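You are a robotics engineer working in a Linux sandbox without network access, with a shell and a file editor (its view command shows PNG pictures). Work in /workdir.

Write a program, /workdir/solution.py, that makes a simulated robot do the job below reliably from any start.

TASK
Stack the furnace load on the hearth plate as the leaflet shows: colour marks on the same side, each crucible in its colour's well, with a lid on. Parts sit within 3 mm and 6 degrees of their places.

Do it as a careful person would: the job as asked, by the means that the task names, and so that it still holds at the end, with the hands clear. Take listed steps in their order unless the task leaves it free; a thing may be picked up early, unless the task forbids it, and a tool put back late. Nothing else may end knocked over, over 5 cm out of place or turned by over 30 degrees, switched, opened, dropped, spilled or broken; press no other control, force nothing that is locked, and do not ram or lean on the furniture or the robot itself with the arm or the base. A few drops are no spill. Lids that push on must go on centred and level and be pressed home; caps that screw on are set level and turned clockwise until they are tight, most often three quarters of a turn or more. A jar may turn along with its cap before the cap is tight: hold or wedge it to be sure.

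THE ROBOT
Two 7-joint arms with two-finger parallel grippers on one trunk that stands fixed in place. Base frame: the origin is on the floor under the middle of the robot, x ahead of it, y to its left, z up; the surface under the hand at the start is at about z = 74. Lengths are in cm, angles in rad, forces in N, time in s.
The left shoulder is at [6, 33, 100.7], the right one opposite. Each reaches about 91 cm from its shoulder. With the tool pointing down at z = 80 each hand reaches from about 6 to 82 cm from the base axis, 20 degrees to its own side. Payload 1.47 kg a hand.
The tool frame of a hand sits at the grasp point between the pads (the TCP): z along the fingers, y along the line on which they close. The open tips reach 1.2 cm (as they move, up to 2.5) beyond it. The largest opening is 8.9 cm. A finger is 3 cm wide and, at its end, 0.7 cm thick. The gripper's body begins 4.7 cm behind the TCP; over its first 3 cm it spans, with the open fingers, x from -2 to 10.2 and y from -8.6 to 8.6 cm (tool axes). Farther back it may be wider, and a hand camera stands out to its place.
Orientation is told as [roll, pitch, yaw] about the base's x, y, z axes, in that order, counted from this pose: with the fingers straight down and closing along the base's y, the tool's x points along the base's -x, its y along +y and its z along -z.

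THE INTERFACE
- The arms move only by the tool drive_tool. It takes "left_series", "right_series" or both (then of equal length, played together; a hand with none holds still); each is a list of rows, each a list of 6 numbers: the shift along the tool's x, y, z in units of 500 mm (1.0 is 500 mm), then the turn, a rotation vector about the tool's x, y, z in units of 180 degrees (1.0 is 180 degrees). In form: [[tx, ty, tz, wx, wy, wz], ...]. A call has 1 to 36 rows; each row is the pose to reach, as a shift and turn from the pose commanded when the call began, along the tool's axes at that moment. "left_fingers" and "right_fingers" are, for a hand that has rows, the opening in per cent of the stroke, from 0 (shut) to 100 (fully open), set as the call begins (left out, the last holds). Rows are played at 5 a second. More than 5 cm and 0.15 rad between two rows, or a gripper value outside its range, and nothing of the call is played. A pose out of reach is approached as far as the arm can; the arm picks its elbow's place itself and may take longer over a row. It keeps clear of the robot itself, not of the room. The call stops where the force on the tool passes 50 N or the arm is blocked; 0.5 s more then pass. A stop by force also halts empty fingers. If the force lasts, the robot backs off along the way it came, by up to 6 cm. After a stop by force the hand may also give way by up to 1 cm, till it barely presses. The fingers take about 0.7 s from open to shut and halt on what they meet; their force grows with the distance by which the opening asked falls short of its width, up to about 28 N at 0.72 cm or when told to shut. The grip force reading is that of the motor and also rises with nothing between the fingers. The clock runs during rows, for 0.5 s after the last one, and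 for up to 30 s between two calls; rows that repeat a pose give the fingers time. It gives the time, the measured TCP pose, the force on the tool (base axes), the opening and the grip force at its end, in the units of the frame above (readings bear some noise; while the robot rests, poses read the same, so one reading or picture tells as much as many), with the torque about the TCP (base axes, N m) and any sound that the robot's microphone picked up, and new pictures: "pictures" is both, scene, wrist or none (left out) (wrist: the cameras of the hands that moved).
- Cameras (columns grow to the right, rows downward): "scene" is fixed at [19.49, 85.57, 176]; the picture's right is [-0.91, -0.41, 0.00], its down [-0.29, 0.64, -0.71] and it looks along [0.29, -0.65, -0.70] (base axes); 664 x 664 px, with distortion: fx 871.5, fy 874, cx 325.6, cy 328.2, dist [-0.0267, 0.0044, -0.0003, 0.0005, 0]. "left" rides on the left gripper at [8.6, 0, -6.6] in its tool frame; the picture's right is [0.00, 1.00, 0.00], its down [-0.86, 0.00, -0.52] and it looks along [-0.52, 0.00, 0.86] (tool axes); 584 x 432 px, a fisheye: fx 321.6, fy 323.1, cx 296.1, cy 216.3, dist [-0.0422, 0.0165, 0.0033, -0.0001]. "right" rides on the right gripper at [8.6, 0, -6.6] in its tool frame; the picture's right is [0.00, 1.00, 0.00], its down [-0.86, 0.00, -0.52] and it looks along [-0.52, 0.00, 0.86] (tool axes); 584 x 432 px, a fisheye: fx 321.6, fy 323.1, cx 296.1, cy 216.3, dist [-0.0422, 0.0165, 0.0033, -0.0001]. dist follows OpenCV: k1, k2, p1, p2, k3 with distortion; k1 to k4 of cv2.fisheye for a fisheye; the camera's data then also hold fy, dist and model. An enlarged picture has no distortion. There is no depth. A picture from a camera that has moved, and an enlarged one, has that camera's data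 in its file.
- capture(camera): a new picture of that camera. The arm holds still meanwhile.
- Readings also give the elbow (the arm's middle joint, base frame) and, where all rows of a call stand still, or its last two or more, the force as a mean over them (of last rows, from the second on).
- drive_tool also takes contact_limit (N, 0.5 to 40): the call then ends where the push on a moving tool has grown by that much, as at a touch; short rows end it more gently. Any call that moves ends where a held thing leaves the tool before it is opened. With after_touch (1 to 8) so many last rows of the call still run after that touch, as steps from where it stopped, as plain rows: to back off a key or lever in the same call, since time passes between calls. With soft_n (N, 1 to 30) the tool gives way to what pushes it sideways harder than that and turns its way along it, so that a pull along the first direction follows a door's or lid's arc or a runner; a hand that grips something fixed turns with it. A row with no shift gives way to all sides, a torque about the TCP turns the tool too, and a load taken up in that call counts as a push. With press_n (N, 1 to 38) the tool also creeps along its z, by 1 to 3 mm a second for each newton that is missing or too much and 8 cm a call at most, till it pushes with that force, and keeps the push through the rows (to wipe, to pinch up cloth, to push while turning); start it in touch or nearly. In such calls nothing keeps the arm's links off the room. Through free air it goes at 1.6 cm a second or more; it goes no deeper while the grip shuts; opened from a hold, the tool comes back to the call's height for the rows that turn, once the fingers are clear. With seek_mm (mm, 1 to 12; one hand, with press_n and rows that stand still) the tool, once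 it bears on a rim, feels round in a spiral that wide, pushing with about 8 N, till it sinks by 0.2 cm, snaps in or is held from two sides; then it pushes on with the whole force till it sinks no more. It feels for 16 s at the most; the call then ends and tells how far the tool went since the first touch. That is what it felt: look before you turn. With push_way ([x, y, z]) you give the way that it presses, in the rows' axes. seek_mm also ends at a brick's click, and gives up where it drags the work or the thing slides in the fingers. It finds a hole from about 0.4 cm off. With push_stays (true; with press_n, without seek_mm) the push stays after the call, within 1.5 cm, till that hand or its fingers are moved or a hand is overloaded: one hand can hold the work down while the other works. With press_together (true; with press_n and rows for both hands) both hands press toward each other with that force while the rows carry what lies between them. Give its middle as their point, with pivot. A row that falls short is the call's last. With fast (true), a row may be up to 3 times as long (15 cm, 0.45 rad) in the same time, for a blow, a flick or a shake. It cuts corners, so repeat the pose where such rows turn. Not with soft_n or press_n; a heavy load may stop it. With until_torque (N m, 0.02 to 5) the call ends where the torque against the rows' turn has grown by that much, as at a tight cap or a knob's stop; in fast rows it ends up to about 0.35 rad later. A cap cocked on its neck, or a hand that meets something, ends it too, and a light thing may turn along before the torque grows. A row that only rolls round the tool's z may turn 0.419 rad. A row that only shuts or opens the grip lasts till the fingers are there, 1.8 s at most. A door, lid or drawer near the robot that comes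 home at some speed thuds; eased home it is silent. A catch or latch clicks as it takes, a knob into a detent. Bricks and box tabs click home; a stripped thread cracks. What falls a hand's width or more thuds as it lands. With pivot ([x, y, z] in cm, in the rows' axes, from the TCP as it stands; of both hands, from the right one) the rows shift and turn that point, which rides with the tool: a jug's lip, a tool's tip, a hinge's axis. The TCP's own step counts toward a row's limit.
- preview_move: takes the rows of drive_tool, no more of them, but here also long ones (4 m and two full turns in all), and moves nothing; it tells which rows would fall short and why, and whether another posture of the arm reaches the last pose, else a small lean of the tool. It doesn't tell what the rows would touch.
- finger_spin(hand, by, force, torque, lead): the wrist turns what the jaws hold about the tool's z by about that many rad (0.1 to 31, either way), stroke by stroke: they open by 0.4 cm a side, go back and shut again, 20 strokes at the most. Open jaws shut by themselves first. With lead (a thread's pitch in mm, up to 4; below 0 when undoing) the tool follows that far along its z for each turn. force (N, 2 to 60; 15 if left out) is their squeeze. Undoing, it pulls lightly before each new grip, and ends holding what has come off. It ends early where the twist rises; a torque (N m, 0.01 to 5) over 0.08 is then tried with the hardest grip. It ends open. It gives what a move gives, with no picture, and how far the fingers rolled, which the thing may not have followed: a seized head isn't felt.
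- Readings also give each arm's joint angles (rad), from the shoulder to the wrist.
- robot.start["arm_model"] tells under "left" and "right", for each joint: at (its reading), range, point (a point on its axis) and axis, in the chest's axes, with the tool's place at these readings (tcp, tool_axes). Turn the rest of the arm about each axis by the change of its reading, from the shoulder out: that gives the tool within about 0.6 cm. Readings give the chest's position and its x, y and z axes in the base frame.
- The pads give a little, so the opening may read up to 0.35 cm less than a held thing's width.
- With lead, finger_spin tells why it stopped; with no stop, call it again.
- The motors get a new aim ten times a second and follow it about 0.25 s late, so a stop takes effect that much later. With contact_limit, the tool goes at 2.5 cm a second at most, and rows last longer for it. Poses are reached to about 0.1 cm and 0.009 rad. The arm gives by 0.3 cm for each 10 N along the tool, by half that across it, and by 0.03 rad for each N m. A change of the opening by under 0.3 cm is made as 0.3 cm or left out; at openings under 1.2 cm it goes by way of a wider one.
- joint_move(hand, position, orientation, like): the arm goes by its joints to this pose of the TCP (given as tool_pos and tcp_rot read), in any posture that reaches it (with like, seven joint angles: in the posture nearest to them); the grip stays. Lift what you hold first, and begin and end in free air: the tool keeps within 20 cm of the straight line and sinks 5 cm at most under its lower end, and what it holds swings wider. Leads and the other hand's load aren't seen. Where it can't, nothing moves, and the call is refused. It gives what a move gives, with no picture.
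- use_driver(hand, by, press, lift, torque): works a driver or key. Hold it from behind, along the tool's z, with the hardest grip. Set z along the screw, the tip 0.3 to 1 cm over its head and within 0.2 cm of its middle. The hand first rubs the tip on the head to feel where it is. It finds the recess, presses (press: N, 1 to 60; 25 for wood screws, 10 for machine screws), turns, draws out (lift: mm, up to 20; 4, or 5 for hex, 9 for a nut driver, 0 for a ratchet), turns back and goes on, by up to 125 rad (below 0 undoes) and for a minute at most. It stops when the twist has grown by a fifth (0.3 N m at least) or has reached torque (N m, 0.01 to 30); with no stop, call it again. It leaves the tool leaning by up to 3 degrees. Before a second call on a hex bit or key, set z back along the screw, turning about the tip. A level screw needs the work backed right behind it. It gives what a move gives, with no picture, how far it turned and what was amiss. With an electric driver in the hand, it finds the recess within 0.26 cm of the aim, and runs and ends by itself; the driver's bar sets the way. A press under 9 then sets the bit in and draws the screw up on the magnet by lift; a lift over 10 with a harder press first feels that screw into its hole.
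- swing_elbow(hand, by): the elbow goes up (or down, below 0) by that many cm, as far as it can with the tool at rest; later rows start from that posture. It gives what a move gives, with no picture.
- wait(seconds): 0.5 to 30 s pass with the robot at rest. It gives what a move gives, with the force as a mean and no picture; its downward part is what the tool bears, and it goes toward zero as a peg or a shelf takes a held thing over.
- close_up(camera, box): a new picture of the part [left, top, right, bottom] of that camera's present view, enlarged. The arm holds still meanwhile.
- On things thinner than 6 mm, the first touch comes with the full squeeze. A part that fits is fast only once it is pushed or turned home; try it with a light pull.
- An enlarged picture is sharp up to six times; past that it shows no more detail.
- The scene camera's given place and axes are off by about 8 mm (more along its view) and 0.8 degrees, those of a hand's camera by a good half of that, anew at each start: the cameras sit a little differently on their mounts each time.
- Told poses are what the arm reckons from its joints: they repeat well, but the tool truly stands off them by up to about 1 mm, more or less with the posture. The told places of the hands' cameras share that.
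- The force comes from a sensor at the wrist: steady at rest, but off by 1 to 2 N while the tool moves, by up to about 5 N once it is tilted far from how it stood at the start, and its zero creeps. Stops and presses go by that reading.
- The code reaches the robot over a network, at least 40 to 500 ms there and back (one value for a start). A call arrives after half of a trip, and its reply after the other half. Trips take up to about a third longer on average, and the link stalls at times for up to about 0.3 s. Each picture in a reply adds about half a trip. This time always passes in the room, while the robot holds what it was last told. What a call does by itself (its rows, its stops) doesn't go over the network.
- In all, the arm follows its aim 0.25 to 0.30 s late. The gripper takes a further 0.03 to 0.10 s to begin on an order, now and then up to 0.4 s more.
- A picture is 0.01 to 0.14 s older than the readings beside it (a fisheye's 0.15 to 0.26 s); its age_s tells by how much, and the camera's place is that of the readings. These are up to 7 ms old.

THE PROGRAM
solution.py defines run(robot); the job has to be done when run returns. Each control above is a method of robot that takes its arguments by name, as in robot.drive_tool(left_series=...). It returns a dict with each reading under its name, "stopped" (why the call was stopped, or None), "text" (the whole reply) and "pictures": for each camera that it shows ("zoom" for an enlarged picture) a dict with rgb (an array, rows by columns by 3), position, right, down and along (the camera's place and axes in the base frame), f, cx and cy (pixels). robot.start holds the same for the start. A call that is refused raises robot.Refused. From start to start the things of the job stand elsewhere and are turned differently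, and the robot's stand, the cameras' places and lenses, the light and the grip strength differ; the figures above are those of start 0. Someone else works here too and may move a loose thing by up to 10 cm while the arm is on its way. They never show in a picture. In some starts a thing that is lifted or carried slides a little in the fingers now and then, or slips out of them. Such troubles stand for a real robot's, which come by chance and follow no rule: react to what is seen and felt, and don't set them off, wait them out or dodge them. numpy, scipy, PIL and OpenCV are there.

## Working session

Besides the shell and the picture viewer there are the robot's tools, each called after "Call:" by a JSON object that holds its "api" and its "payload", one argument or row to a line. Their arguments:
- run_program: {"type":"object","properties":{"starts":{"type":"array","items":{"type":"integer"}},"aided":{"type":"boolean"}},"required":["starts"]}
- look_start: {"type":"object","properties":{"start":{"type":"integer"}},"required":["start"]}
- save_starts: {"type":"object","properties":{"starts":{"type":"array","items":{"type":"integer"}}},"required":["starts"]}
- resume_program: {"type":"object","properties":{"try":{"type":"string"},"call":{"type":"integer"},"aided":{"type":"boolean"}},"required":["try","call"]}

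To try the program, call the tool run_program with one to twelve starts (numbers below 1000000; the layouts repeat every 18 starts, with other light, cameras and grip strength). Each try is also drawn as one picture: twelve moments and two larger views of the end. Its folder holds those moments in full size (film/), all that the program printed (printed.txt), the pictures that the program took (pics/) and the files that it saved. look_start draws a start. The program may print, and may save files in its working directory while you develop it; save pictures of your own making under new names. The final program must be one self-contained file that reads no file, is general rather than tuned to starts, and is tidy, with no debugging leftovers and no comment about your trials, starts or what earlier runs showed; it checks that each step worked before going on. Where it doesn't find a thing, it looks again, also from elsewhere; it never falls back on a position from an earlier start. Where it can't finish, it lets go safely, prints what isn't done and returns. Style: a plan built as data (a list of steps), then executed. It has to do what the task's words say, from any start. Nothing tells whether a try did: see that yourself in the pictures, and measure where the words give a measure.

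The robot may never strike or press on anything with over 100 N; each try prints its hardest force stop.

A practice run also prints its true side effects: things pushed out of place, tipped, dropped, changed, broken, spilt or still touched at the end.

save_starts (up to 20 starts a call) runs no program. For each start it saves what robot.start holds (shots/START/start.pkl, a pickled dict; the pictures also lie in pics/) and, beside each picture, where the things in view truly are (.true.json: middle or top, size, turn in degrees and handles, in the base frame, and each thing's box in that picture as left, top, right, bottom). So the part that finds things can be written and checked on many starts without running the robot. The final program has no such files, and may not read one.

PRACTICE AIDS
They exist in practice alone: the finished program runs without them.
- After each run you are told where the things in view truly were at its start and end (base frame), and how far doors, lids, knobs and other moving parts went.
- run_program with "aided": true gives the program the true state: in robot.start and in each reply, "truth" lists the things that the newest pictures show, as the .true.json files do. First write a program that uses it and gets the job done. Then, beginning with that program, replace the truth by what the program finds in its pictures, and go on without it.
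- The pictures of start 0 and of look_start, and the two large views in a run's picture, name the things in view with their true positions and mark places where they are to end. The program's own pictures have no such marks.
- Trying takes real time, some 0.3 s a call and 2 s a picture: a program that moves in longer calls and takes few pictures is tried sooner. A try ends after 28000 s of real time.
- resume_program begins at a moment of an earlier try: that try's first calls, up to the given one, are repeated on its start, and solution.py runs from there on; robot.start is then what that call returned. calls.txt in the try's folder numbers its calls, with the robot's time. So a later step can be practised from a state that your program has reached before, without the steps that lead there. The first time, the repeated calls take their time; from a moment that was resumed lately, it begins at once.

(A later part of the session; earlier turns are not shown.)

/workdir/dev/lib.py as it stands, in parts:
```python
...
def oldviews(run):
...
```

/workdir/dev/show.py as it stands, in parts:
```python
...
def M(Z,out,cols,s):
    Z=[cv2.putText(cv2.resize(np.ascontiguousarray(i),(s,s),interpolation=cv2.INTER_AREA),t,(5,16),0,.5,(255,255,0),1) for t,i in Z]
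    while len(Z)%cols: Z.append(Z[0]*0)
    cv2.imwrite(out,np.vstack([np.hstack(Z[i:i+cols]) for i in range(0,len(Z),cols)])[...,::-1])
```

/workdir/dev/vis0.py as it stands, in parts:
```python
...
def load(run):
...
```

View /workdir/v/m.png

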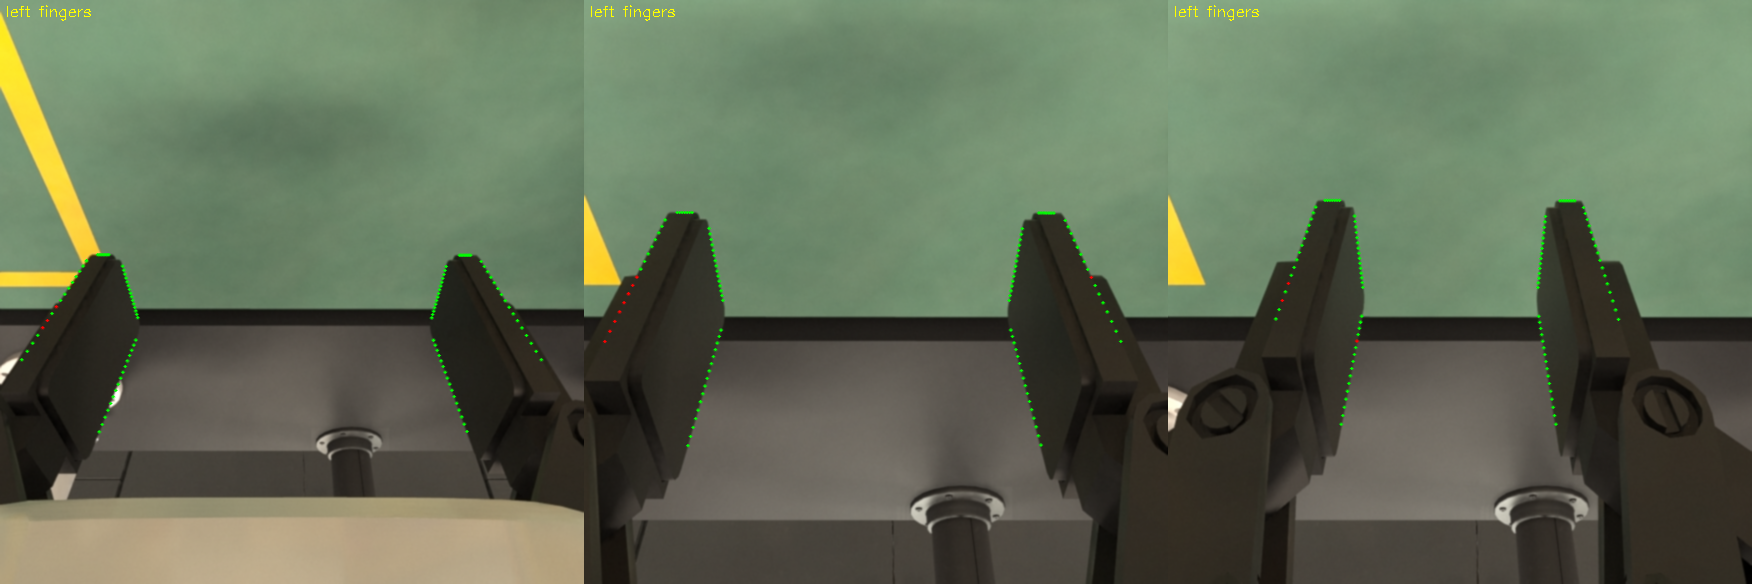

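```bash
cd /workdir; ls; ls src dev runs; cat src/10_geometry.py
```

```text
dev
pics
runs
shots
solution.py
src
start0
v
dev:
ba.py
base.py
e1.py
e2.py
e3.py
e4.py
e5.py
he_cam.npy
he_tool.npy
kin.py
lib.py
mont.py
show.py
t1.py
vis0.py

runs:
002_start3
003_start2
004_start2
005_start2
006_start2
007_start2
008_start0
008_start13
008_start16
008_start3
008_start7

src:
10_geometry.py
20_vision.py
"""Stack the furnace load on the hearth plate, in the order of the leaflet.

Everything is found with the hand cameras, by fitting the edges of known shapes to enlarged
pictures. Lengths are in cm, angles in degrees; a pose is a 4 x 4 matrix in the base frame.
"""
from dataclasses import dataclass
from functools import lru_cache
from itertools import product

import cv2
import numpy as np
from numpy.linalg import inv, norm
from scipy.optimize import linear_sum_assignment
from scipy.spatial import ConvexHull
from scipy.spatial.transform import Rotation


class Trouble(Exception):
    """A try at a step failed; a fresh look and another try may help."""


# ---------------------------------------------------------------- poses

UP = np.array([0.0, 0.0, 1.0])
FLIP = np.diag([1.0, -1.0, -1.0, 1.0])


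def rigid(at, rotation):
    matrix = np.eye(4)
    matrix[:3, :3], matrix[:3, 3] = rotation, at
    return matrix


def pose(at=(0, 0, 0), yaw=0, pitch=0, roll=0):
    return rigid(at, Rotation.from_euler("ZYX", [yaw, pitch, roll], degrees=True).as_matrix())


def tool_pose(at, yaw, lean=0, roll=0):
    """The camera stands out towards `yaw`; `lean` swings the fingers that way too."""
    return pose(at, yaw, -lean, roll) @ FLIP


def shifted(matrix, by):
    return rigid(matrix[:3, 3] + by, matrix[:3, :3])


def raised(matrix, by):
    return shifted(matrix, UP * by)


def carry(matrix, points):
    return np.asarray(points, float) @ matrix[:3, :3].T + matrix[:3, 3]


def unit(vectors):
    return vectors / np.maximum(norm(vectors, axis=-1, keepdims=True), 1e-9)


def wrap(angle):
    return (angle + 180) % 360 - 180


def yaw_of(matrix):
    return np.degrees(np.arctan2(matrix[1, 0], matrix[0, 0]))


def tilt_of(matrix):
    return np.degrees(np.arccos(np.clip(matrix[2, 2], -1, 1)))


def angle_between(a, b):
    return np.degrees(Rotation.from_matrix(a[:3, :3].T @ b[:3, :3]).magnitude())


def distance(a, b):
    return norm(a[:3, 3] - b[:3, 3])


# ---------------------------------------------------------------- shapes

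def circle(radius, z, x=0.0, y=0.0, sides=40):
    angles = np.arange(sides) * 2 * np.pi / sides
    return np.c_[x + radius * np.cos(angles), y + radius * np.sin(angles), np.full(sides, z)]


def oblong(length, width, z, x=0.0, y=0.0):
    corners = np.array([[-1, -1, 0], [1, -1, 0], [1, 1, 0], [-1, 1, 0]])
    return corners * [length / 2, width / 2, 0] + [x, y, z]


def cuboid(xs, ys, zs):
    return np.array(list(product(xs, ys, zs)), float)


def drum(radius, low, high, x=0.0, y=0.0):
    return np.vstack([circle(radius, z, x, y, sides=16) for z in (low, high)])


def along(starts, ends, side_a, side_b, mark, spacing=0.22, trim=0.12):
    """Edge samples, in rows of: point, tangent, normals of the faces left and right, mark."""
    rows = []
    for start, end, a, b in zip(starts, ends, side_a, side_b):
        length = norm(end - start)
        count = int(min(length / spacing, 12 + 1.5 * length))
        steps = np.linspace(trim, length - trim, count) / length if count > 1 else [0.5]
        rows += [np.r_[start + (end - start) * s, (end - start) / length, a, b, mark]
                 for s in steps]
    return np.array(rows).reshape(-1, 13)


def loft(rings, marks=None, first=-UP, rails=True):
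    """Edge samples of the surface through `rings`, which begins with a face normal to `first`.

    An edge shows where it is an outline. The rings in `marks` show anyway: +1 where the surface
    turns brighter there, -1 where it turns darker.
    """
    marks = marks or {}
    sides = len(rings[0])
    faces = [np.tile(first, (sides, 1))]
    faces += [unit(np.cross(np.roll(low, -1, 0) - low, high - low))
              for low, high in zip(rings, rings[1:])]
    faces.append(np.tile(UP, (sides, 1)))
    edges = [along(ring, np.roll(ring, -1, 0), faces[i + 1], faces[i], marks.get(i, 0))
             for i, ring in enumerate(rings)]
    for low, high, face in zip(rings, rings[1:], faces[1:]):
        if rails and norm(high[0] - low[0]) > 0.4:
            edges.append(along(low, high, np.roll(face, 1, 0), face, 0))
    return np.vstack(edges)


def lathe(profile, marks=None):
    return loft([circle(radius, z) for radius, z in profile], marks)


def inlay(outline):
    return loft([np.asarray(outline, float)], {0: -1}, first=UP)


def planes_of(points):
    return np.unique(ConvexHull(points).equations.round(4), axis=0)


def whiteness(image):
    return image.min(-1)


def redness(image):
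    return image[..., 0]


def tealness(image):
    return image[..., 1:].min(-1) - image[..., 0]


class Shape:
    """Edges for the cameras, convex lumps for hiding and colliding, and a colour key in which
    the body stands out bright."""

    def __init__(self, edges, lumps, key=redness):
        self.edges = np.vstack(edges)
        self.lumps = lumps
        self.planes = [planes_of(lump) for lump in lumps]
        self.corners = np.vstack(lumps)
        self.middle = (self.corners.min(0) + self.corners.max(0)) / 2
        self.radius = norm(self.corners - self.middle, axis=1).max()
        self.key = key

    def depth(self, points):
        """About how far outside the shape these points of its own frame are."""
        return np.min([(points @ p[:, :3].T + p[:, 3]).max(-1) for p in self.planes], axis=0)

    def hides(self, eye, points, grown):
        hidden = np.zeros(len(points), bool)
        for planes in self.planes:
            start = planes[:, :3] @ eye + planes[:, 3] - grown
            slope = (points - eye) @ planes[:, :3].T
            cross = -start / np.where(abs(slope) < 1e-9, 1e-9, slope)
            enter = np.where(slope < 0, cross, 0).max(1)
            hidden |= enter < np.where(slope >= 0, cross, 1).min(1).clip(max=1)
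        return hidden

    def outline(self, eye):
        """The edge samples in sight of `eye`: points, and tangents with the body to the left."""
        points, tangents, marks = self.edges[:, :3], self.edges[:, 3:6], self.edges[:, 12]
        left = (self.edges[:, 6:9] * (eye - points)).sum(1) > 0
        right = (self.edges[:, 9:12] * (eye - points)).sum(1) > 0
        signs = np.where(left & right, marks, left.astype(float) - right)
        points, tangents = points[signs != 0], (tangents * signs[:, None])[signs != 0]
        shown = ~self.hides(eye, points, -0.12)
        return points[shown], tangents[shown]


WELLS = (-7.2, -2.4, 2.4, 7.2)
SLOTS = (-11.6, 11.6)
PEG = (0.0, -3.5)
MARK_Y = -2.12
PLATE_THICK, SHELF_THICK, WELL_DEEP, SLOT_DEEP = 1.9, 1.1, 0.4, 1.0
CRUCIBLE_HIGH, PLUG_HIGH, SHOULDER_HIGH = 3.6, 0.5, 6.8


def board(length, width, thick, slot, *extras):
    """The plate or the shelf. Its origin is the middle of its top, its marks lie towards -y."""
    edges = [along(rim := oblong(length, width, 0), np.roll(rim, -1, 0), [UP] * 4,
                   [(0, -1, 0), (1, 0, 0), (0, 1, 0), (-1, 0, 0)], 1, trim=0.5)]
    for x in WELLS:
        edges.append(loft([circle(1.41, 0, x), circle(1.34, -0.07, x), circle(1.34, -0.4, x)],
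                          {1: -1}, first=UP, rails=False)[:80])
        edges.append(inlay(oblong(1.8, 0.85, 0.01, x, MARK_Y)))
    edges += [inlay(oblong(*slot, 0, x)) for x in SLOTS]
    return Shape(edges + list(extras),
                 [cuboid((-length / 2, length / 2), (-width / 2, width / 2), (-thick, 0))])


PLATE = board(28, 10, PLATE_THICK, (1.69, 3.89),
              *[inlay([(x - 1.26, -2.82, 0), (x, -4.47, 0), (x + 1.26, -2.82, 0)])
                for x in (-8.5, 8.5)])
SHELF = board(27, 5.4, SHELF_THICK, (1.09, 2.48))
CRUCIBLE = Shape(
    [lathe([(1.19, 0), (1.27, 0.08), (1.31, 1.3), (1.335, 2.2), (1.35, 3.55), (1.3, 3.6),
            (1.17, 3.6), (1.12, 3.55), (1.12, 3.3)], {2: -1, 3: 1})],
    [np.vstack([circle(1.27, 0, sides=16), circle(1.36, CRUCIBLE_HIGH, sides=16)])], whiteness)
LID = Shape(
    [lathe([(0.98, 0), (1.09, 0.12), (1.09, 0.5), (1.5, 0.5), (1.5, 0.72), (0.6, 0.85),
            (0.6, 1.82), (0.52, 1.9)])],
    [drum(1.09, 0, 0.5), drum(1.5, 0.5, 0.76), drum(0.6, 0.76, 1.9)], whiteness)
RING = Shape(
    [lathe([(0.95, 0), (1.0, 0.05), (1.0, 0.85), (0.95, 0.9), (0.55, 0.9), (0.47, 0.82),
            (0.47, 0.6)], {2: 1})],
    [drum(1.0, 0, 0.9)], tealness)
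PROP = Shape(
    [loft([oblong(1.6, 3.8, 0), oblong(1.6, 3.8, SHOULDER_HIGH)], {1: 1}),
     loft([oblong(1.0, 2.4, SHOULDER_HIGH), oblong(1.0, 2.4, 7.55), oblong(0.7, 2.1, 7.7)],
          first=UP)],
    [cuboid((-0.8, 0.8), (-1.9, 1.9), (0, SHOULDER_HIGH)),
     cuboid((-0.5, 0.5), (-1.2, 1.2), (SHOULDER_HIGH, 7.7))])


def tip_length(width):
    """How far the finger tips reach beyond the TCP: they swing on links as they shut."""
    return np.sqrt(5.33 ** 2 - ((width - 1.9) / 2) ** 2) - 2.84


@lru_cache(maxsize=64)
def gripper(width):
    """The hand in its tool frame. Its edges are those of the fingers that its camera sees."""
    tip, half = tip_length(width), width / 2
    edges, lumps = [], [cuboid((-2.7, 2.7), (-5.1, 5.1), (-15, -4.4)),
                        cuboid((-5, -2.7), (-1.8, 1.8), (-11.5, -7.3)),
                        cuboid((6.5, 10.3), (-1.4, 1.4), (-9.5, -5.2))]
    for side in (-1, 1):
        mirror = np.array([1, side, 1])
        for start, end in (((1.6, half + 0.7, tip - 0.45), (1.6, half + 0.7, tip - 3.4)),
                           ((1.48, half + 0.25, tip - 0.12), (1.48, half + 0.65, tip - 0.12)),
                           ((1.1, half + 0.03, tip - 0.1), (-1.1, half + 0.03, tip - 0.1)),
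                           ((-1.5, half + 0.03, tip - 0.5), (-1.5, half + 0.03, tip - 3.2))):
            edges.append(along([mirror * start], [mirror * end], [-UP], [-UP], 1, 0.05, 0.05))
        pad = [(x * across, y, tip - z) for across, z in ((1.2, 0), (1.49, 0.12), (1.6, 0.4), (1.6, 4))
               for x in (-1, 1) for y in (half, half + 0.7)]
        lumps += [mirror * np.array(pad),
                  mirror * cuboid((-0.8, 0.8), (half + 0.7, half + 1.4), (tip - 4, tip - 0.85)),
                  mirror * cuboid((-1.5, 1.5), (half + 0.2, half + 1.7), (tip - 6.5, tip - 4)),
                  mirror * np.vstack([cuboid((-1, 1), (half + 1.7,), (tip - 7, tip - 4.2)),
                                      cuboid((-1, 1), (half + 5.2,), (tip - 9, tip - 6))])]
    return Shape(edges, lumps)
```

```bash
cd /workdir; cat src/20_vision.py; cat dev/lib.py; cat dev/show.py; cat dev/base.py
```

```text
# ---------------------------------------------------------------- vision

class View:
    """An enlarged picture of a hand's camera, with the pose of that hand."""

    def __init__(self, picture, tool, mount, width):
        self.image = cv2.GaussianBlur(picture["rgb"].astype(np.float32), (0, 0), 0.7)
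        self.focal = picture["f"]
        self.centre = np.array([picture["cx"], picture["cy"]]) - 0.5
        self.tool, self.camera = tool, tool @ mount
        self.eye = self.camera[:3, 3]
        self.hand = gripper(round(width, 2))
        self.fields = {}

    def project(self, points):
        local = (points - self.eye) @ self.camera[:3, :3]
        return local[..., :2] / np.maximum(local[..., 2:], 0.1) * self.focal + self.centre

    def inside(self, pixels, border=4):
        return ((pixels > border) & (pixels < np.array(self.image.shape[1::-1]) - border)).all(-1)

    def sample(self, pixels):
        return cv2.remap(self.image, np.atleast_3d(pixels).astype(np.float32), None,
                         cv2.INTER_CUBIC, borderMode=cv2.BORDER_REPLICATE)

    def shows(self, points, blockers=()):
        """Which points are in the picture and not behind a blocker, given as (shape, pose)."""
        shown = self.inside(self.project(points))
        for shape, at in blockers:
            local = inv(at)
            shown[shown] = ~shape.hides(carry(local, self.eye), carry(local, points[shown]), 0.06)
        return shown

    def fingers(self):
        return Shape.__new__(Shape)

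    def field(self, key, blur):
        """The direction in which the key brightens, as unit vectors at clear edges."""
        if (key, blur) not in self.fields:
            smooth = cv2.GaussianBlur(key(np.log(self.image + 12)), (0, 0), blur)
            slope = np.dstack(np.gradient(smooth)[::-1]) * blur
            self.fields[key, blur] = slope / np.hypot(norm(slope, axis=2, keepdims=True), 0.05)
        return self.fields[key, blur]

    def lefts(self, points, tangents):
        """Pixels of edge samples, and the picture's direction to the left of each edge."""
        pixels = self.project(points)
        ahead = unit(self.project(points + 0.01 * tangents) - pixels)
        return pixels, np.c_[ahead[:, 1], -ahead[:, 0]]

    def snap(self, pixels, normals, reach):
        """Offset along each normal of the best edge within `reach` pixels, and its contrast."""
        steps = np.arange(-reach - 1.5, reach + 1.6, 0.5)
        line = pixels[:, None] + steps[:, None] * normals[:, None]
        aside = (normals[:, ::-1] * [1, -1])[:, None]
        profile = sum(self.sample(line + k * aside) for k in (-1.2, 0, 1.2)) / 3
        slope = norm(profile[:, 2:] - profile[:, :-2], axis=2)
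        peak = (slope[:, 1:-1] >= slope[:, :-2]) & (slope[:, 1:-1] > slope[:, 2:])
        liking = np.exp(-(steps[2:-2] / reach) ** 2)
        best = np.argmax(peak * np.sqrt(slope[:, 1:-1]) * liking, axis=1)
        rows = np.arange(len(pixels))
        before, top, after = (slope[rows, best + k] for k in range(3))
        offset = 0.25 * (before - after) / np.minimum(before - 2 * top + after, -1e-6)
        level = norm(profile[rows, best + 2], axis=1) + 40
        return steps[best + 2] + offset.clip(-0.5, 0.5), peak[rows, best] * top / level


@dataclass
class Fit:
    pose: np.ndarray
    support: float
    count: int


def fit(view, shape, start, slack, blockers=(), reach=0.3, axes=np.eye(4)):
    """Move a shape from `start` till its edges lie on those of the picture.

    `slack` says how far it may shift along and turn about the `axes`; `reach` is how far off
    the start may be. The support is the share of its edges in sight that were found.
    """
    at, axes = start.copy(), axes[:3, :3]
    stiffness = 1 / (np.r_[slack[:3], np.radians(slack[3:])] + 1e-6) ** 2
    moved = np.zeros(6)
    scale = view.focal / norm(carry(at, shape.middle) - view.eye)
    for search in np.geomspace(max(reach * scale, 2.5), 2, 5):
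        points, tangents = shape.outline(carry(inv(at), view.eye))
        points, tangents = carry(at, points), tangents @ at[:3, :3].T
        shown = view.shows(points, blockers)
        if shown.sum() < 12:
            return Fit(start, 0.0, 0)
        points, tangents = points[shown], tangents[shown]
        pixels, normals = view.lefts(points, tangents)
        offsets, contrast = view.snap(pixels, normals, search)
        pivot = carry(at, shape.middle)
        motions = [np.broadcast_to(axis, points.shape) for axis in axes.T]
        motions += [np.cross(axis, points - pivot) for axis in axes.T]
        rates = np.stack([((view.project(points + 1e-3 * motion) - pixels) * normals).sum(1) / 1e-3
                          for motion in motions], axis=1)
        trust = np.clip(contrast / 0.03, 0, 1) ** 2
        step = np.zeros(6)
        for spread in np.geomspace(search, max(0.2 * search, 0.5), 5):
            misfit = offsets - rates @ step
            weighted = rates.T * trust / (1 + (misfit / spread) ** 2) ** 2
            step = np.linalg.solve(weighted @ rates + np.diag(stiffness),
                                   weighted @ offsets - stiffness * moved)
        moved += step
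        turn = Rotation.from_rotvec(axes @ step[3:]).as_matrix()
        at = rigid(pivot + axes @ step[:3] - turn @ pivot, turn) @ at
    found = (abs(offsets - rates @ step) < max(1.0, 0.025 * scale)) & (contrast > 0.012)
    return Fit(at, found.mean(), len(found))
import glob,pickle,sys,os
_src=''.join(open(f).read() for f in sorted(glob.glob('/workdir/src/[0-9]*.py')))
exec(compile(_src,'src','exec'))
from show import M
np.set_printoptions(precision=3,suppress=True,linewidth=200)
def draw(view,items,blockers=(),scale=1,img=None):
    im=view.image.clip(0,255).astype(np.uint8).copy() if img is None else img
    if scale!=1 and img is None: im=cv2.resize(im,None,fx=scale,fy=scale,interpolation=cv2.INTER_CUBIC)
    for shape,at in items:
        P,T=shape.outline(carry(inv(at),view.eye));P=carry(at,P);T=T@at[:3,:3].T
        ok=view.shows(P,blockers);P,T=P[ok],T[ok]
        if not len(P):continue
        u,n=view.lefts(P,T);o,c=view.snap(u,n,2)
        for a,b,cc in zip(u,o,c):
            col=(0,255,0) if abs(b)<1 and cc>.012 else (255,0,0)
            cv2.circle(im,tuple((((a+.5)*scale-.5)*16).round().astype(int)),16,col,-1,cv2.LINE_AA,4)
    return im
def oldviews(run):
    L=pickle.load(open(f'/workdir/runs/{run}/log.pkl','rb'));out=[];S={}
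    for t,r in L:
        for h in('left','right'):
            if h+'_tool_pos' in r:
                S[h]=(rigid(r[h+'_tool_pos'],Rotation.from_euler('xyz',r[h+'_tcp_rot']).as_matrix()@np.diag([-1,1,-1])),r[h+'_gripper_width'])
        z=r['pictures'].get('zoom')
        if z is not None and z['rgb'].shape[0]==584:
            h='right' if t.startswith('right') else 'left'
            out.append((t,z,*S[h]))
    return out
_a=np.arcsin(.5172)
MOUNT0=rigid([8.63,0,-6.62],np.array([[0,1,0],[-np.cos(_a),0,-np.sin(_a)],[-np.sin(_a),0,np.cos(_a)]]).T)
import cv2,numpy as np
def M(Z,out,cols,s):
    Z=[cv2.putText(cv2.resize(np.ascontiguousarray(i),(s,s),interpolation=cv2.INTER_AREA),t,(5,16),0,.5,(255,255,0),1) for t,i in Z]
    while len(Z)%cols: Z.append(Z[0]*0)
    cv2.imwrite(out,np.vstack([np.hstack(Z[i:i+cols]) for i in range(0,len(Z),cols)])[...,::-1])
import numpy as np, pickle, time
from scipy.spatial.transform import Rotation as Rot
R0=np.diag([-1.,1,-1])
def rz(a): return Rot.from_euler('z',a,degrees=True).as_matrix()
def pose(yaw,lean=0,roll=0):
    return rz(yaw)@R0@Rot.from_euler('y',lean,degrees=True).as_matrix()@Rot.from_euler('x',roll,degrees=True).as_matrix()
LOG=[]
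class Arm:
    def __init__(s,robot,h):
        s.r=robot;s.h=h;s.read(robot.start);s.cp,s.cR=s.p.copy(),s.R.copy()
    def read(s,r):
        s.last=r
        s.p=np.array(r[s.h+'_tool_pos']);s.R=Rot.from_euler('xyz',r[s.h+'_tcp_rot']).as_matrix()@R0
        s.q=np.array(r[s.h+'_joint angles']);s.w=r[s.h+'_gripper_width'];s.F=np.array(r[s.h+'_contact_force'])
    def go(s,p=None,R=None,fingers=None,step=4.5,hold=0,tag='',**kw):
        p=s.cp if p is None else np.array(p,float);R=s.cR if R is None else R
        rv=Rot.from_matrix(s.cR.T@R).as_rotvec();d=s.cR.T@(p-s.cp)
        n=max(1,int(np.ceil(max(np.linalg.norm(d)/step,np.linalg.norm(rv)/.14))))
        rows=[list(np.r_[d*k/n/50,rv*k/n/np.pi]) for k in range(1,n+1)]
        rows+=[rows[-1]]*hold
        a={s.h+'_series':rows,**kw}
        if fingers is not None:a[s.h+'_fingers']=fingers
        t=time.time()
        r=s.r.drive_tool(**a);s.read(r)
        s.cp,s.cR=p,R
        print(tag,s.h,'t',r['time'],'p',s.p,'err',(s.p-p).round(2),np.degrees(Rot.from_matrix(s.R@R.T).as_rotvec()).round(2),'q',s.q,'w',s.w,r[s.h+'_gripper_force'],'F',s.F,r['stopped'])
        if r['stopped']:
            print(r['text']);s.cp,s.cR=s.p.copy(),s.R.copy()
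        LOG.append((tag,r))
        return r
def zoom(robot,cam,box,tag=''):
    r=robot.close_up(camera=cam,box=[int(b) for b in box]);LOG.append((tag,r));return r
def cap(robot,cam,tag=''):
    r=robot.capture(camera=cam);LOG.append((tag,r));return r
def save():
    pickle.dump(LOG,open('log.pkl','wb'))
def proj(c,p):
    d=np.array(p)-c['position'];x,y,z=d@c['right'],d@c['down'],d@c['along']
    if c.get('model')=='fisheye':
        r=np.hypot(x,y);t=np.arctan2(r,z);k=c['dist'];td=t*(1+k[0]*t**2+k[1]*t**4+k[2]*t**6+k[3]*t**8)
        return np.array([c['cx']+c['f']*td*x/r,c['cy']+c['fy']*td*y/r])
    return np.array([c['cx']+c['f']*x/z,c['cy']+c['f']*y/z])
def aim(target,yaw,lean,dist,off=0):
    R=pose(yaw,lean);a=np.radians(31.15+off)
    al=R@np.array([-np.sin(a),0,np.cos(a)])
    return np.array(target)-al*dist-R@np.array([8.6,0,-6.6]),R
def tip(w): return 2.49-5.33+np.sqrt(5.33**2-((w-1.9)/2)**2)
```

```bash
cd /workdir; cat dev/t1.py; cat dev/kin.py; cat dev/e5.py; cat dev/e4.py | head -80; ls runs/007_start2 runs/008_start0; python -c "
import pickle
s=pickle.load(open('shots/0/start.pkl','rb'));print(s.keys());print(s['arm_model']);print(s['text'][:1500])"
```

```text
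from lib import *
import time
Z=[]
for s in(0,3,7,13,16):
  for t,z,T,w in oldviews(f'008_start{s}')[:3]:
    v=View(z,T,MOUNT0,w)
    sh=v.hand; sh.hides=lambda e,p,g:np.zeros(len(p),bool)
    f=fit(v,sh,T,[.5,.5,.5,.7,.7,.7],reach=.9,axes=T)
    D=inv(T)@f.pose; m=inv(D)@MOUNT0
    print(s,w,m[:3,3],np.degrees(Rotation.from_matrix(D[:3,:3].T).as_rotvec()),f.support)
    if s==0:Z.append((t,draw(v,[(sh,f.pose)])))
M(Z,'../v/m.png',3,584)
import numpy as np, pickle
from scipy.spatial.transform import Rotation as Rot
from scipy.optimize import least_squares
st=pickle.load(open('/workdir/shots/0/start.pkl','rb'))
def fk(m,q):
    R=np.eye(3);t=np.zeros(3)
    for a,p,ax,qq in zip(m['at'],m['point'],m['axis'],q):
        r=Rot.from_rotvec(np.array(ax)/np.linalg.norm(ax)*(qq-a)).as_matrix();p=np.array(p)
        t=t+R@(p-r@p);R=R@r
    return R@np.array(m['tcp'])+t+[0,0,100.7],R@np.array(m['tool_axes']).T
R0=np.diag([-1.,1,-1])
def ik(m,p,R,q0):
    lo,hi=np.array(m['range']).T
    def f(q):
        a,b=fk(m,q);return np.r_[a-p,30*Rot.from_matrix(b@R.T).as_rotvec()]
    s=least_squares(f,np.clip(q0,lo+.01,hi-.01),bounds=(lo,hi))
    return s.x,np.linalg.norm(s.fun)
if __name__=='__main__':
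    for h in('left','right'):
        m=st['arm_model'][h]
        print(h,fk(m,np.zeros(7)))
        P=np.array(m['point'])
        print([np.linalg.norm(P[i]-P[j]).round(2) for i,j in((1,3),(3,4),(5,6))])
    m=st['arm_model']['left']
    q=np.array(m['at']);q[6]=0
    for x in (70,74,76,77,78,79,80):
        for z in (77,85,92):
            a,e=ik(m,np.array([x,33,z]),Rot.from_euler('z',np.pi/2).as_matrix()@R0,q)
            print(x,z,a.round(2),round(e,2))
def run(robot):
    import io,contextlib
    f=open('out.txt','w')
    with contextlib.redirect_stdout(f):
        A={h:Arm(robot,h) for h in('left','right')}
        LOG.append(('start',robot.start))
        for h,s in(('left',1),('right',-1)):
            a=A[h];y=90 if a.q[6]<0 else -90
            a.go([42,s*45,100],pose(y));a.go([42,s*45,100],pose(180))
        for h,s in(('left',1),('right',-1)):
            a=A[h]
            a.go([40,s*8,90],pose(180,-5))
            for op in(100,72,45):
                a.go(fingers=op,hold=3,tag=h+' fingers')
                zoom(robot,h,[120,130,472,420] if op==100 else [160,170,432,400],h+' fingers')
            a.go(fingers=100)
            for y in(-3,s*28):
                p,R=aim([64,y,74.5],180,31,32)
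                a.go(p,R,hold=2,tag=h+' survey')
                zoom(robot,h,[72,30,520,362],h+' survey')
            for yaw,lean,d in((90,0,22),(130,40,22),(180,-10,22),(230,20,22),(270,0,22)):
                p,R=aim([59,-3,76],yaw,lean,d,-5)
                a.go(p,R,hold=2,tag=h+' plate')
                zoom(robot,h,[92,50,492,346],h+' plate')
            a.go([42,s*45,100],pose(180))
    save()
def run(robot):
    L=Arm(robot,'left');Rr=Arm(robot,'right')
    LOG.append(('start',robot.start))
    sc=robot.start['pictures']['scene']
    Rr.go([40,-45,105])
    Rt=np.stack([np.cross(sc['right'],sc['down']),sc['right'],sc['down']],1)
    P=np.array([48,35,100.]);u=proj(sc,P+Rt[:,2]*3)
    L.go([50,25,95],pose(90))
    for name,c,ztip,w,yaw in (('cruc',[53.4,26.4],76.4,2.7,90),('lid',[65,22.9],75.65,1.3,90),('prop',[63.4,35],79.8,1.6,144),('ring',[65,41.9],74.8,2.0,180),('shelf',[71.5,2],74.85,5.4,90)):
        z=ztip+tip(w);op=(w+1.6)/8.9*100
        R=pose(yaw)
        if name=='shelf':
            R=pose(90,20);c=np.array([*c,75.2])-R[:,2]*(tip(w)-.1);z=c[2];c=c[:2]
        L.go([*c,92],R,fingers=op)
        L.go([*c,z+3],hold=1,tag=name+'_pre')
        zoom(robot,'left',[196,120,396,320],name+'_pre')
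        L.go([*c,z],step=1.5,hold=1,tag=name+'_at')
        zoom(robot,'left',[196,170,396,370],name+'_at')
        L.go(fingers=0,hold=3,tag=name+'_shut')
        L.go([*c,92],hold=3,tag=name+'_up')
        zoom(robot,'left',[196,170,396,370],name+'_held')
        if name=='shelf':
            zoom(robot,'left',[100,0,500,400],name+'_held')
            L.go([55,20,100])
            L.go(P,Rt@Rot.from_euler('x',-40,degrees=True).as_matrix()@rz(90),hold=1)
            zoom(robot,'scene',[u[0]-200,u[1]-200,u[0]+200,u[1]+200],name+'_side')
            L.go([55,20,100],R)
        else:
          L.go(P,Rt,hold=1,tag=name+'_side')
          zoom(robot,'scene',[u[0]-60,u[1]-60,u[0]+60,u[1]+60],name+'_side')
          if name=='prop':
            L.go(P,Rt@rz(90),hold=1)
            zoom(robot,'scene',[u[0]-60,u[1]-30,u[0]+60,u[1]+90],name+'_side')
          if name in('ring','lid'):
            L.go(P,Rt@Rot.from_euler('y',-35,degrees=True).as_matrix(),hold=1)
            zoom(robot,'scene',[u[0]-60,u[1]-60,u[0]+60,u[1]+60],name+'_side')
        L.go([*c,92],R)
        L.go([*c,z+1])
        L.go([*c,z-.5],contact_limit=3,step=.3,tag=name+'_down')
        L.go(fingers=op,hold=2)
        L.go([*c,92])
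    save()
runs/007_start2:
calls.txt
film
film.png
log.pkl
pics
printed.txt
solution.py

runs/008_start0:
calls.txt
film
film.png
log.pkl
out.txt
pics
printed.txt
solution.py
dict_keys(['stopped', 'text', 'time', 'left_tool_pos', 'left_tcp_rot', 'left_contact_force', 'left_wrist_torque', 'left_gripper_width', 'left_gripper_force', 'left_joint angles', 'left_elbow', 'right_tool_pos', 'right_tcp_rot', 'right_contact_force', 'right_wrist_torque', 'right_gripper_width', 'right_gripper_force', 'right_joint angles', 'right_elbow', 'chest position', 'chest axes', 'pictures', 'arm_model'])
{'left': {'at': [1.22452, -0.56688, -0.73164, 2.22791, -0.37437, 1.37078, -2.48709], 'range': [[-3.05433, 3.05433], [-2.02458, 2.05949], [-3.05433, 3.05433], [-0.05236, 3.15905], [-3.05433, 3.05433], [-1.65806, 3.10669], [-3.05433, 3.05433]], 'point': [[6.0, 33.0, 0.0], [6.0, 33.0, 0.0], [0.66, 47.8, 24.72], [5.08, 45.89, 26.81], [34.57, 26.83, 27.07], [34.57, 26.83, 27.07], [40.6, 22.21, 17.37]], 'axis': [[0.0, 0.0, -1.0], [0.9407, 0.3393, 0.0], [0.1822, -0.5052, -0.8436], [0.5088, 0.7826, -0.3588], [-0.7775, 0.5966, 0.1989], [0.6087, 0.7934, -0.0004], [0.0004, 0.0002, 1.0]], 'slides': [False, False, False, False, False, False, False], 'tcp': [40.59, 22.2, 2.39], 'tool_axes': [[-1.0, 0.0, 0.0004], [0.0, 1.0, -0.0002], [-0.0004, -0.0002, -1.0]]}, 'right': {'at': [-0.47944, 0.13666, -0.2522, 1.75912, 0.03578, 1.25035, 2.40122], 'range': [[-3.05433, 3.05433], [-2.02458, 2.05949], [-3.05433, 3.05433], [-0.05236, 3.15905], [-3.05433, 3.05433], [-1.65806, 3.10669], [-3.05433, 3.05433]], 'point': [[6.0, -33.0, 0.0], [6.0, -33.0, 0.0], [9.54, -34.84, 29.03], [13.41, -38.33, 28.33], [39.39, -61.7, 24.9], [39.39, -61.7, 24.9], [45.0, -66.83, 15.2]], 'axis': [[0.0, 0.0, 1.0], [0.4612, 0.8873, 0.0], [0.1209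, -0.0628, 0.9907], [0.666, 0.7452, -0.034], [0.7005, -0.6404, -0.315], [0.6747, 0.7381, 0.0], [0.0, -0.0001, -1.0]], 'slides': [False, False, False, False, False, False, False], 'tcp': [45.0, -66.83, 0.22], 'tool_axes': [[-1.0, 0.0002, 0.0], [0.0002, 1.0, -0.0001], [0.0, -0.0001, -1.0]]}}
time: 0.0
left_tool_pos: [40.58, 22.21, 103.1]
left_tcp_rot: [0.0, 0.0, 0.0]
left_contact_force: [0.0, 0.0, 0.0]
left_wrist_torque: [0.0, 0.0, 0.0]
left_gripper_width: 8.9
left_gripper_force: 0.1
left_joint angles: [1.225, -0.567, -0.731, 2.229, -0.375, 1.37, -2.487]
left_elbow: [5.12, 45.89, 127.5]
right_tool_pos: [45.02, -66.82, 100.93]
right_tcp_rot: [0.0, 0.0, 0.0]
right_contact_force: [0.0, 0.0, 0.0]
right_wrist_torque: [0.0, 0.0, 0.0]
right_gripper_width: 8.9
right_gripper_force: 0.1
right_joint angles: [-0.48, 0.136, -0.251, 1.759, 0.035, 1.25, 2.402]
right_elbow: [13.39, -38.31, 128.99]
chest position: [0.0, 0.0, 100.7]
chest axes: [[1.0, 0.0004, 0.0], [-0.0004, 1.0, 0.0], [0.0, 0.0, 1.0]]
```

View /workdir/start0/pics/000_scene.png

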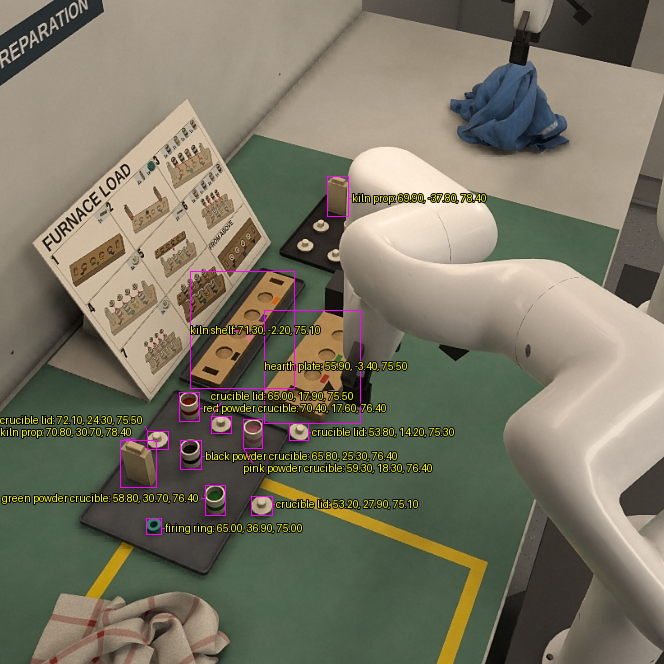

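```bash
cd /workdir/dev; cat > t2.py <<'E'
from lib import *
Z=[(t,z['rgb']) for t,z,T,w in oldviews('007_start2') if 'side' not in t]
print([t for t,_ in Z])
M(Z,'../v/m.png',4,400)
Z=[(t,z['rgb']) for s in (0,7,13) for t,z,T,w in oldviews(f'008_start{s}')[3:6]]
M(Z,'../v/m2.png',3,520)
E
python t2.py; cat ../shots/0/pics/000_scene.true.json | head -c 2500; ls ../shots/0 ../shots/0/pics
```

```text
['cruc_pre', 'cruc_at', 'cruc_held', 'lid_pre', 'lid_at', 'lid_held', 'prop_pre', 'prop_at', 'prop_held', 'ring_pre', 'ring_at', 'ring_held', 'shelf_pre', 'shelf_at', 'shelf_held', 'shelf_held']
{"time_s": 0.0, "things": [{"name": "hearth plate", "centre": [55.9, -3.4, 75.5], "size": [28.0, 10.0, 2.6], "yaw": -93.0, "tilt": 0, "foot_top_z": [74.2, 76.8], "box": [264, 310, 360, 423]}, {"name": "kiln shelf", "centre": [71.3, -2.2, 75.1], "size": [27.0, 5.4, 1.1], "yaw": -91.0, "tilt": 0, "foot_top_z": [74.6, 75.7], "box": [190, 271, 294, 388]}, {"name": "kiln prop", "centre": [70.8, 30.7, 78.4], "size": [1.6, 3.8, 7.7], "yaw": -90.0, "tilt": 0, "foot_top_z": [74.6, 82.3], "box": [120, 440, 156, 487]}, {"name": "kiln prop", "centre": [69.9, -37.8, 78.4], "size": [1.6, 3.8, 7.7], "yaw": -93.0, "tilt": 0, "foot_top_z": [74.6, 82.3], "box": [327, 176, 348, 216]}, {"name": "firing ring", "centre": [65.0, 36.9, 75.0], "size": [2.0, 1.9, 0.9], "yaw": -90.0, "tilt": 0, "foot_top_z": [74.6, 75.5], "box": [146, 518, 161, 534]}, {"name": "red powder crucible", "centre": [70.4, 17.6, 76.4], "size": [2.8, 2.8, 3.6], "yaw": -87.0, "tilt": 0, "foot_top_z": [74.6, 78.2], "box": [179, 392, 199, 421]}, {"name": "crucible lid", "centre": [53.2, 27.9, 75.1], "size": [3.0, 3.0, 1.9], "yaw": 105.0, "tilt": 0, "foot_top_z": [74.2, 76.1], "box": [251, 496, 272, 515]}, {"name": "green powder crucible",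 "centre": [58.8, 30.7, 76.4], "size": [2.8, 2.8, 3.6], "yaw": -90.0, "tilt": 0, "foot_top_z": [74.6, 78.2], "box": [205, 485, 225, 515]}, {"name": "crucible lid", "centre": [65.0, 17.9, 75.5], "size": [3.0, 3.0, 1.9], "yaw": -90.0, "tilt": 0, "foot_top_z": [74.6, 76.5], "box": [211, 416, 231, 433]}, {"name": "yellow powder crucible", "centre": [64.1, -37.6, 76.4], "size": [2.8, 2.8, 3.6], "yaw": -93.0, "tilt": 0, "foot_top_z": [74.6, 78.2]}, {"name": "crucible lid", "centre": [53.8, 14.2, 75.3], "size": [3.0, 3.0, 1.9], "yaw": -89.0, "tilt": 14, "foot_top_z": [74.0, 76.7], "box": [289, 423, 308, 440]}, {"name": "blue powder crucible", "centre": [58.5, -24.5, 76.4], "size": [2.8, 2.8, 3.6], "yaw": -93.0, "tilt": 0, "foot_top_z": [74.6, 78.2]}, {"name": "crucible lid", "centre": [72.1, 24.3, 75.5], "size": [3.0, 3.0, 1.9], "yaw": 126.0, "tilt": 0, "foot_top_z": [74.6, 76.5], "box": [147, 431, 168, 449]}, {"name": "black powder crucible", "centre": [65.8, 25.3, 76.4], "size": [2.8, 2.8, 3.6], "yaw": 25.0, "tilt": 0, "foot_top_z": [74.6, 78.2], "box": [180, 440, 201, 469]}, {"name": "crucible lid", "centre": [57.9, -37.3, 75.5], "size": [3.0, 3.0, 1.9], "yaw": -93.0, "tilt": 0, "foot_top_z": [74.6, 76.5]}, {"name": "pink powder crucible", "centre": [59.3, 18.3, 76.4], "size": [2.../shots/0:
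pics
start.pkl

../shots/0/pics:
000_left.json
000_left.png
000_left.true.json
000_right.json
000_right.png
000_right.true.json
000_scene.json
000_scene.png
000_scene.true.json
```

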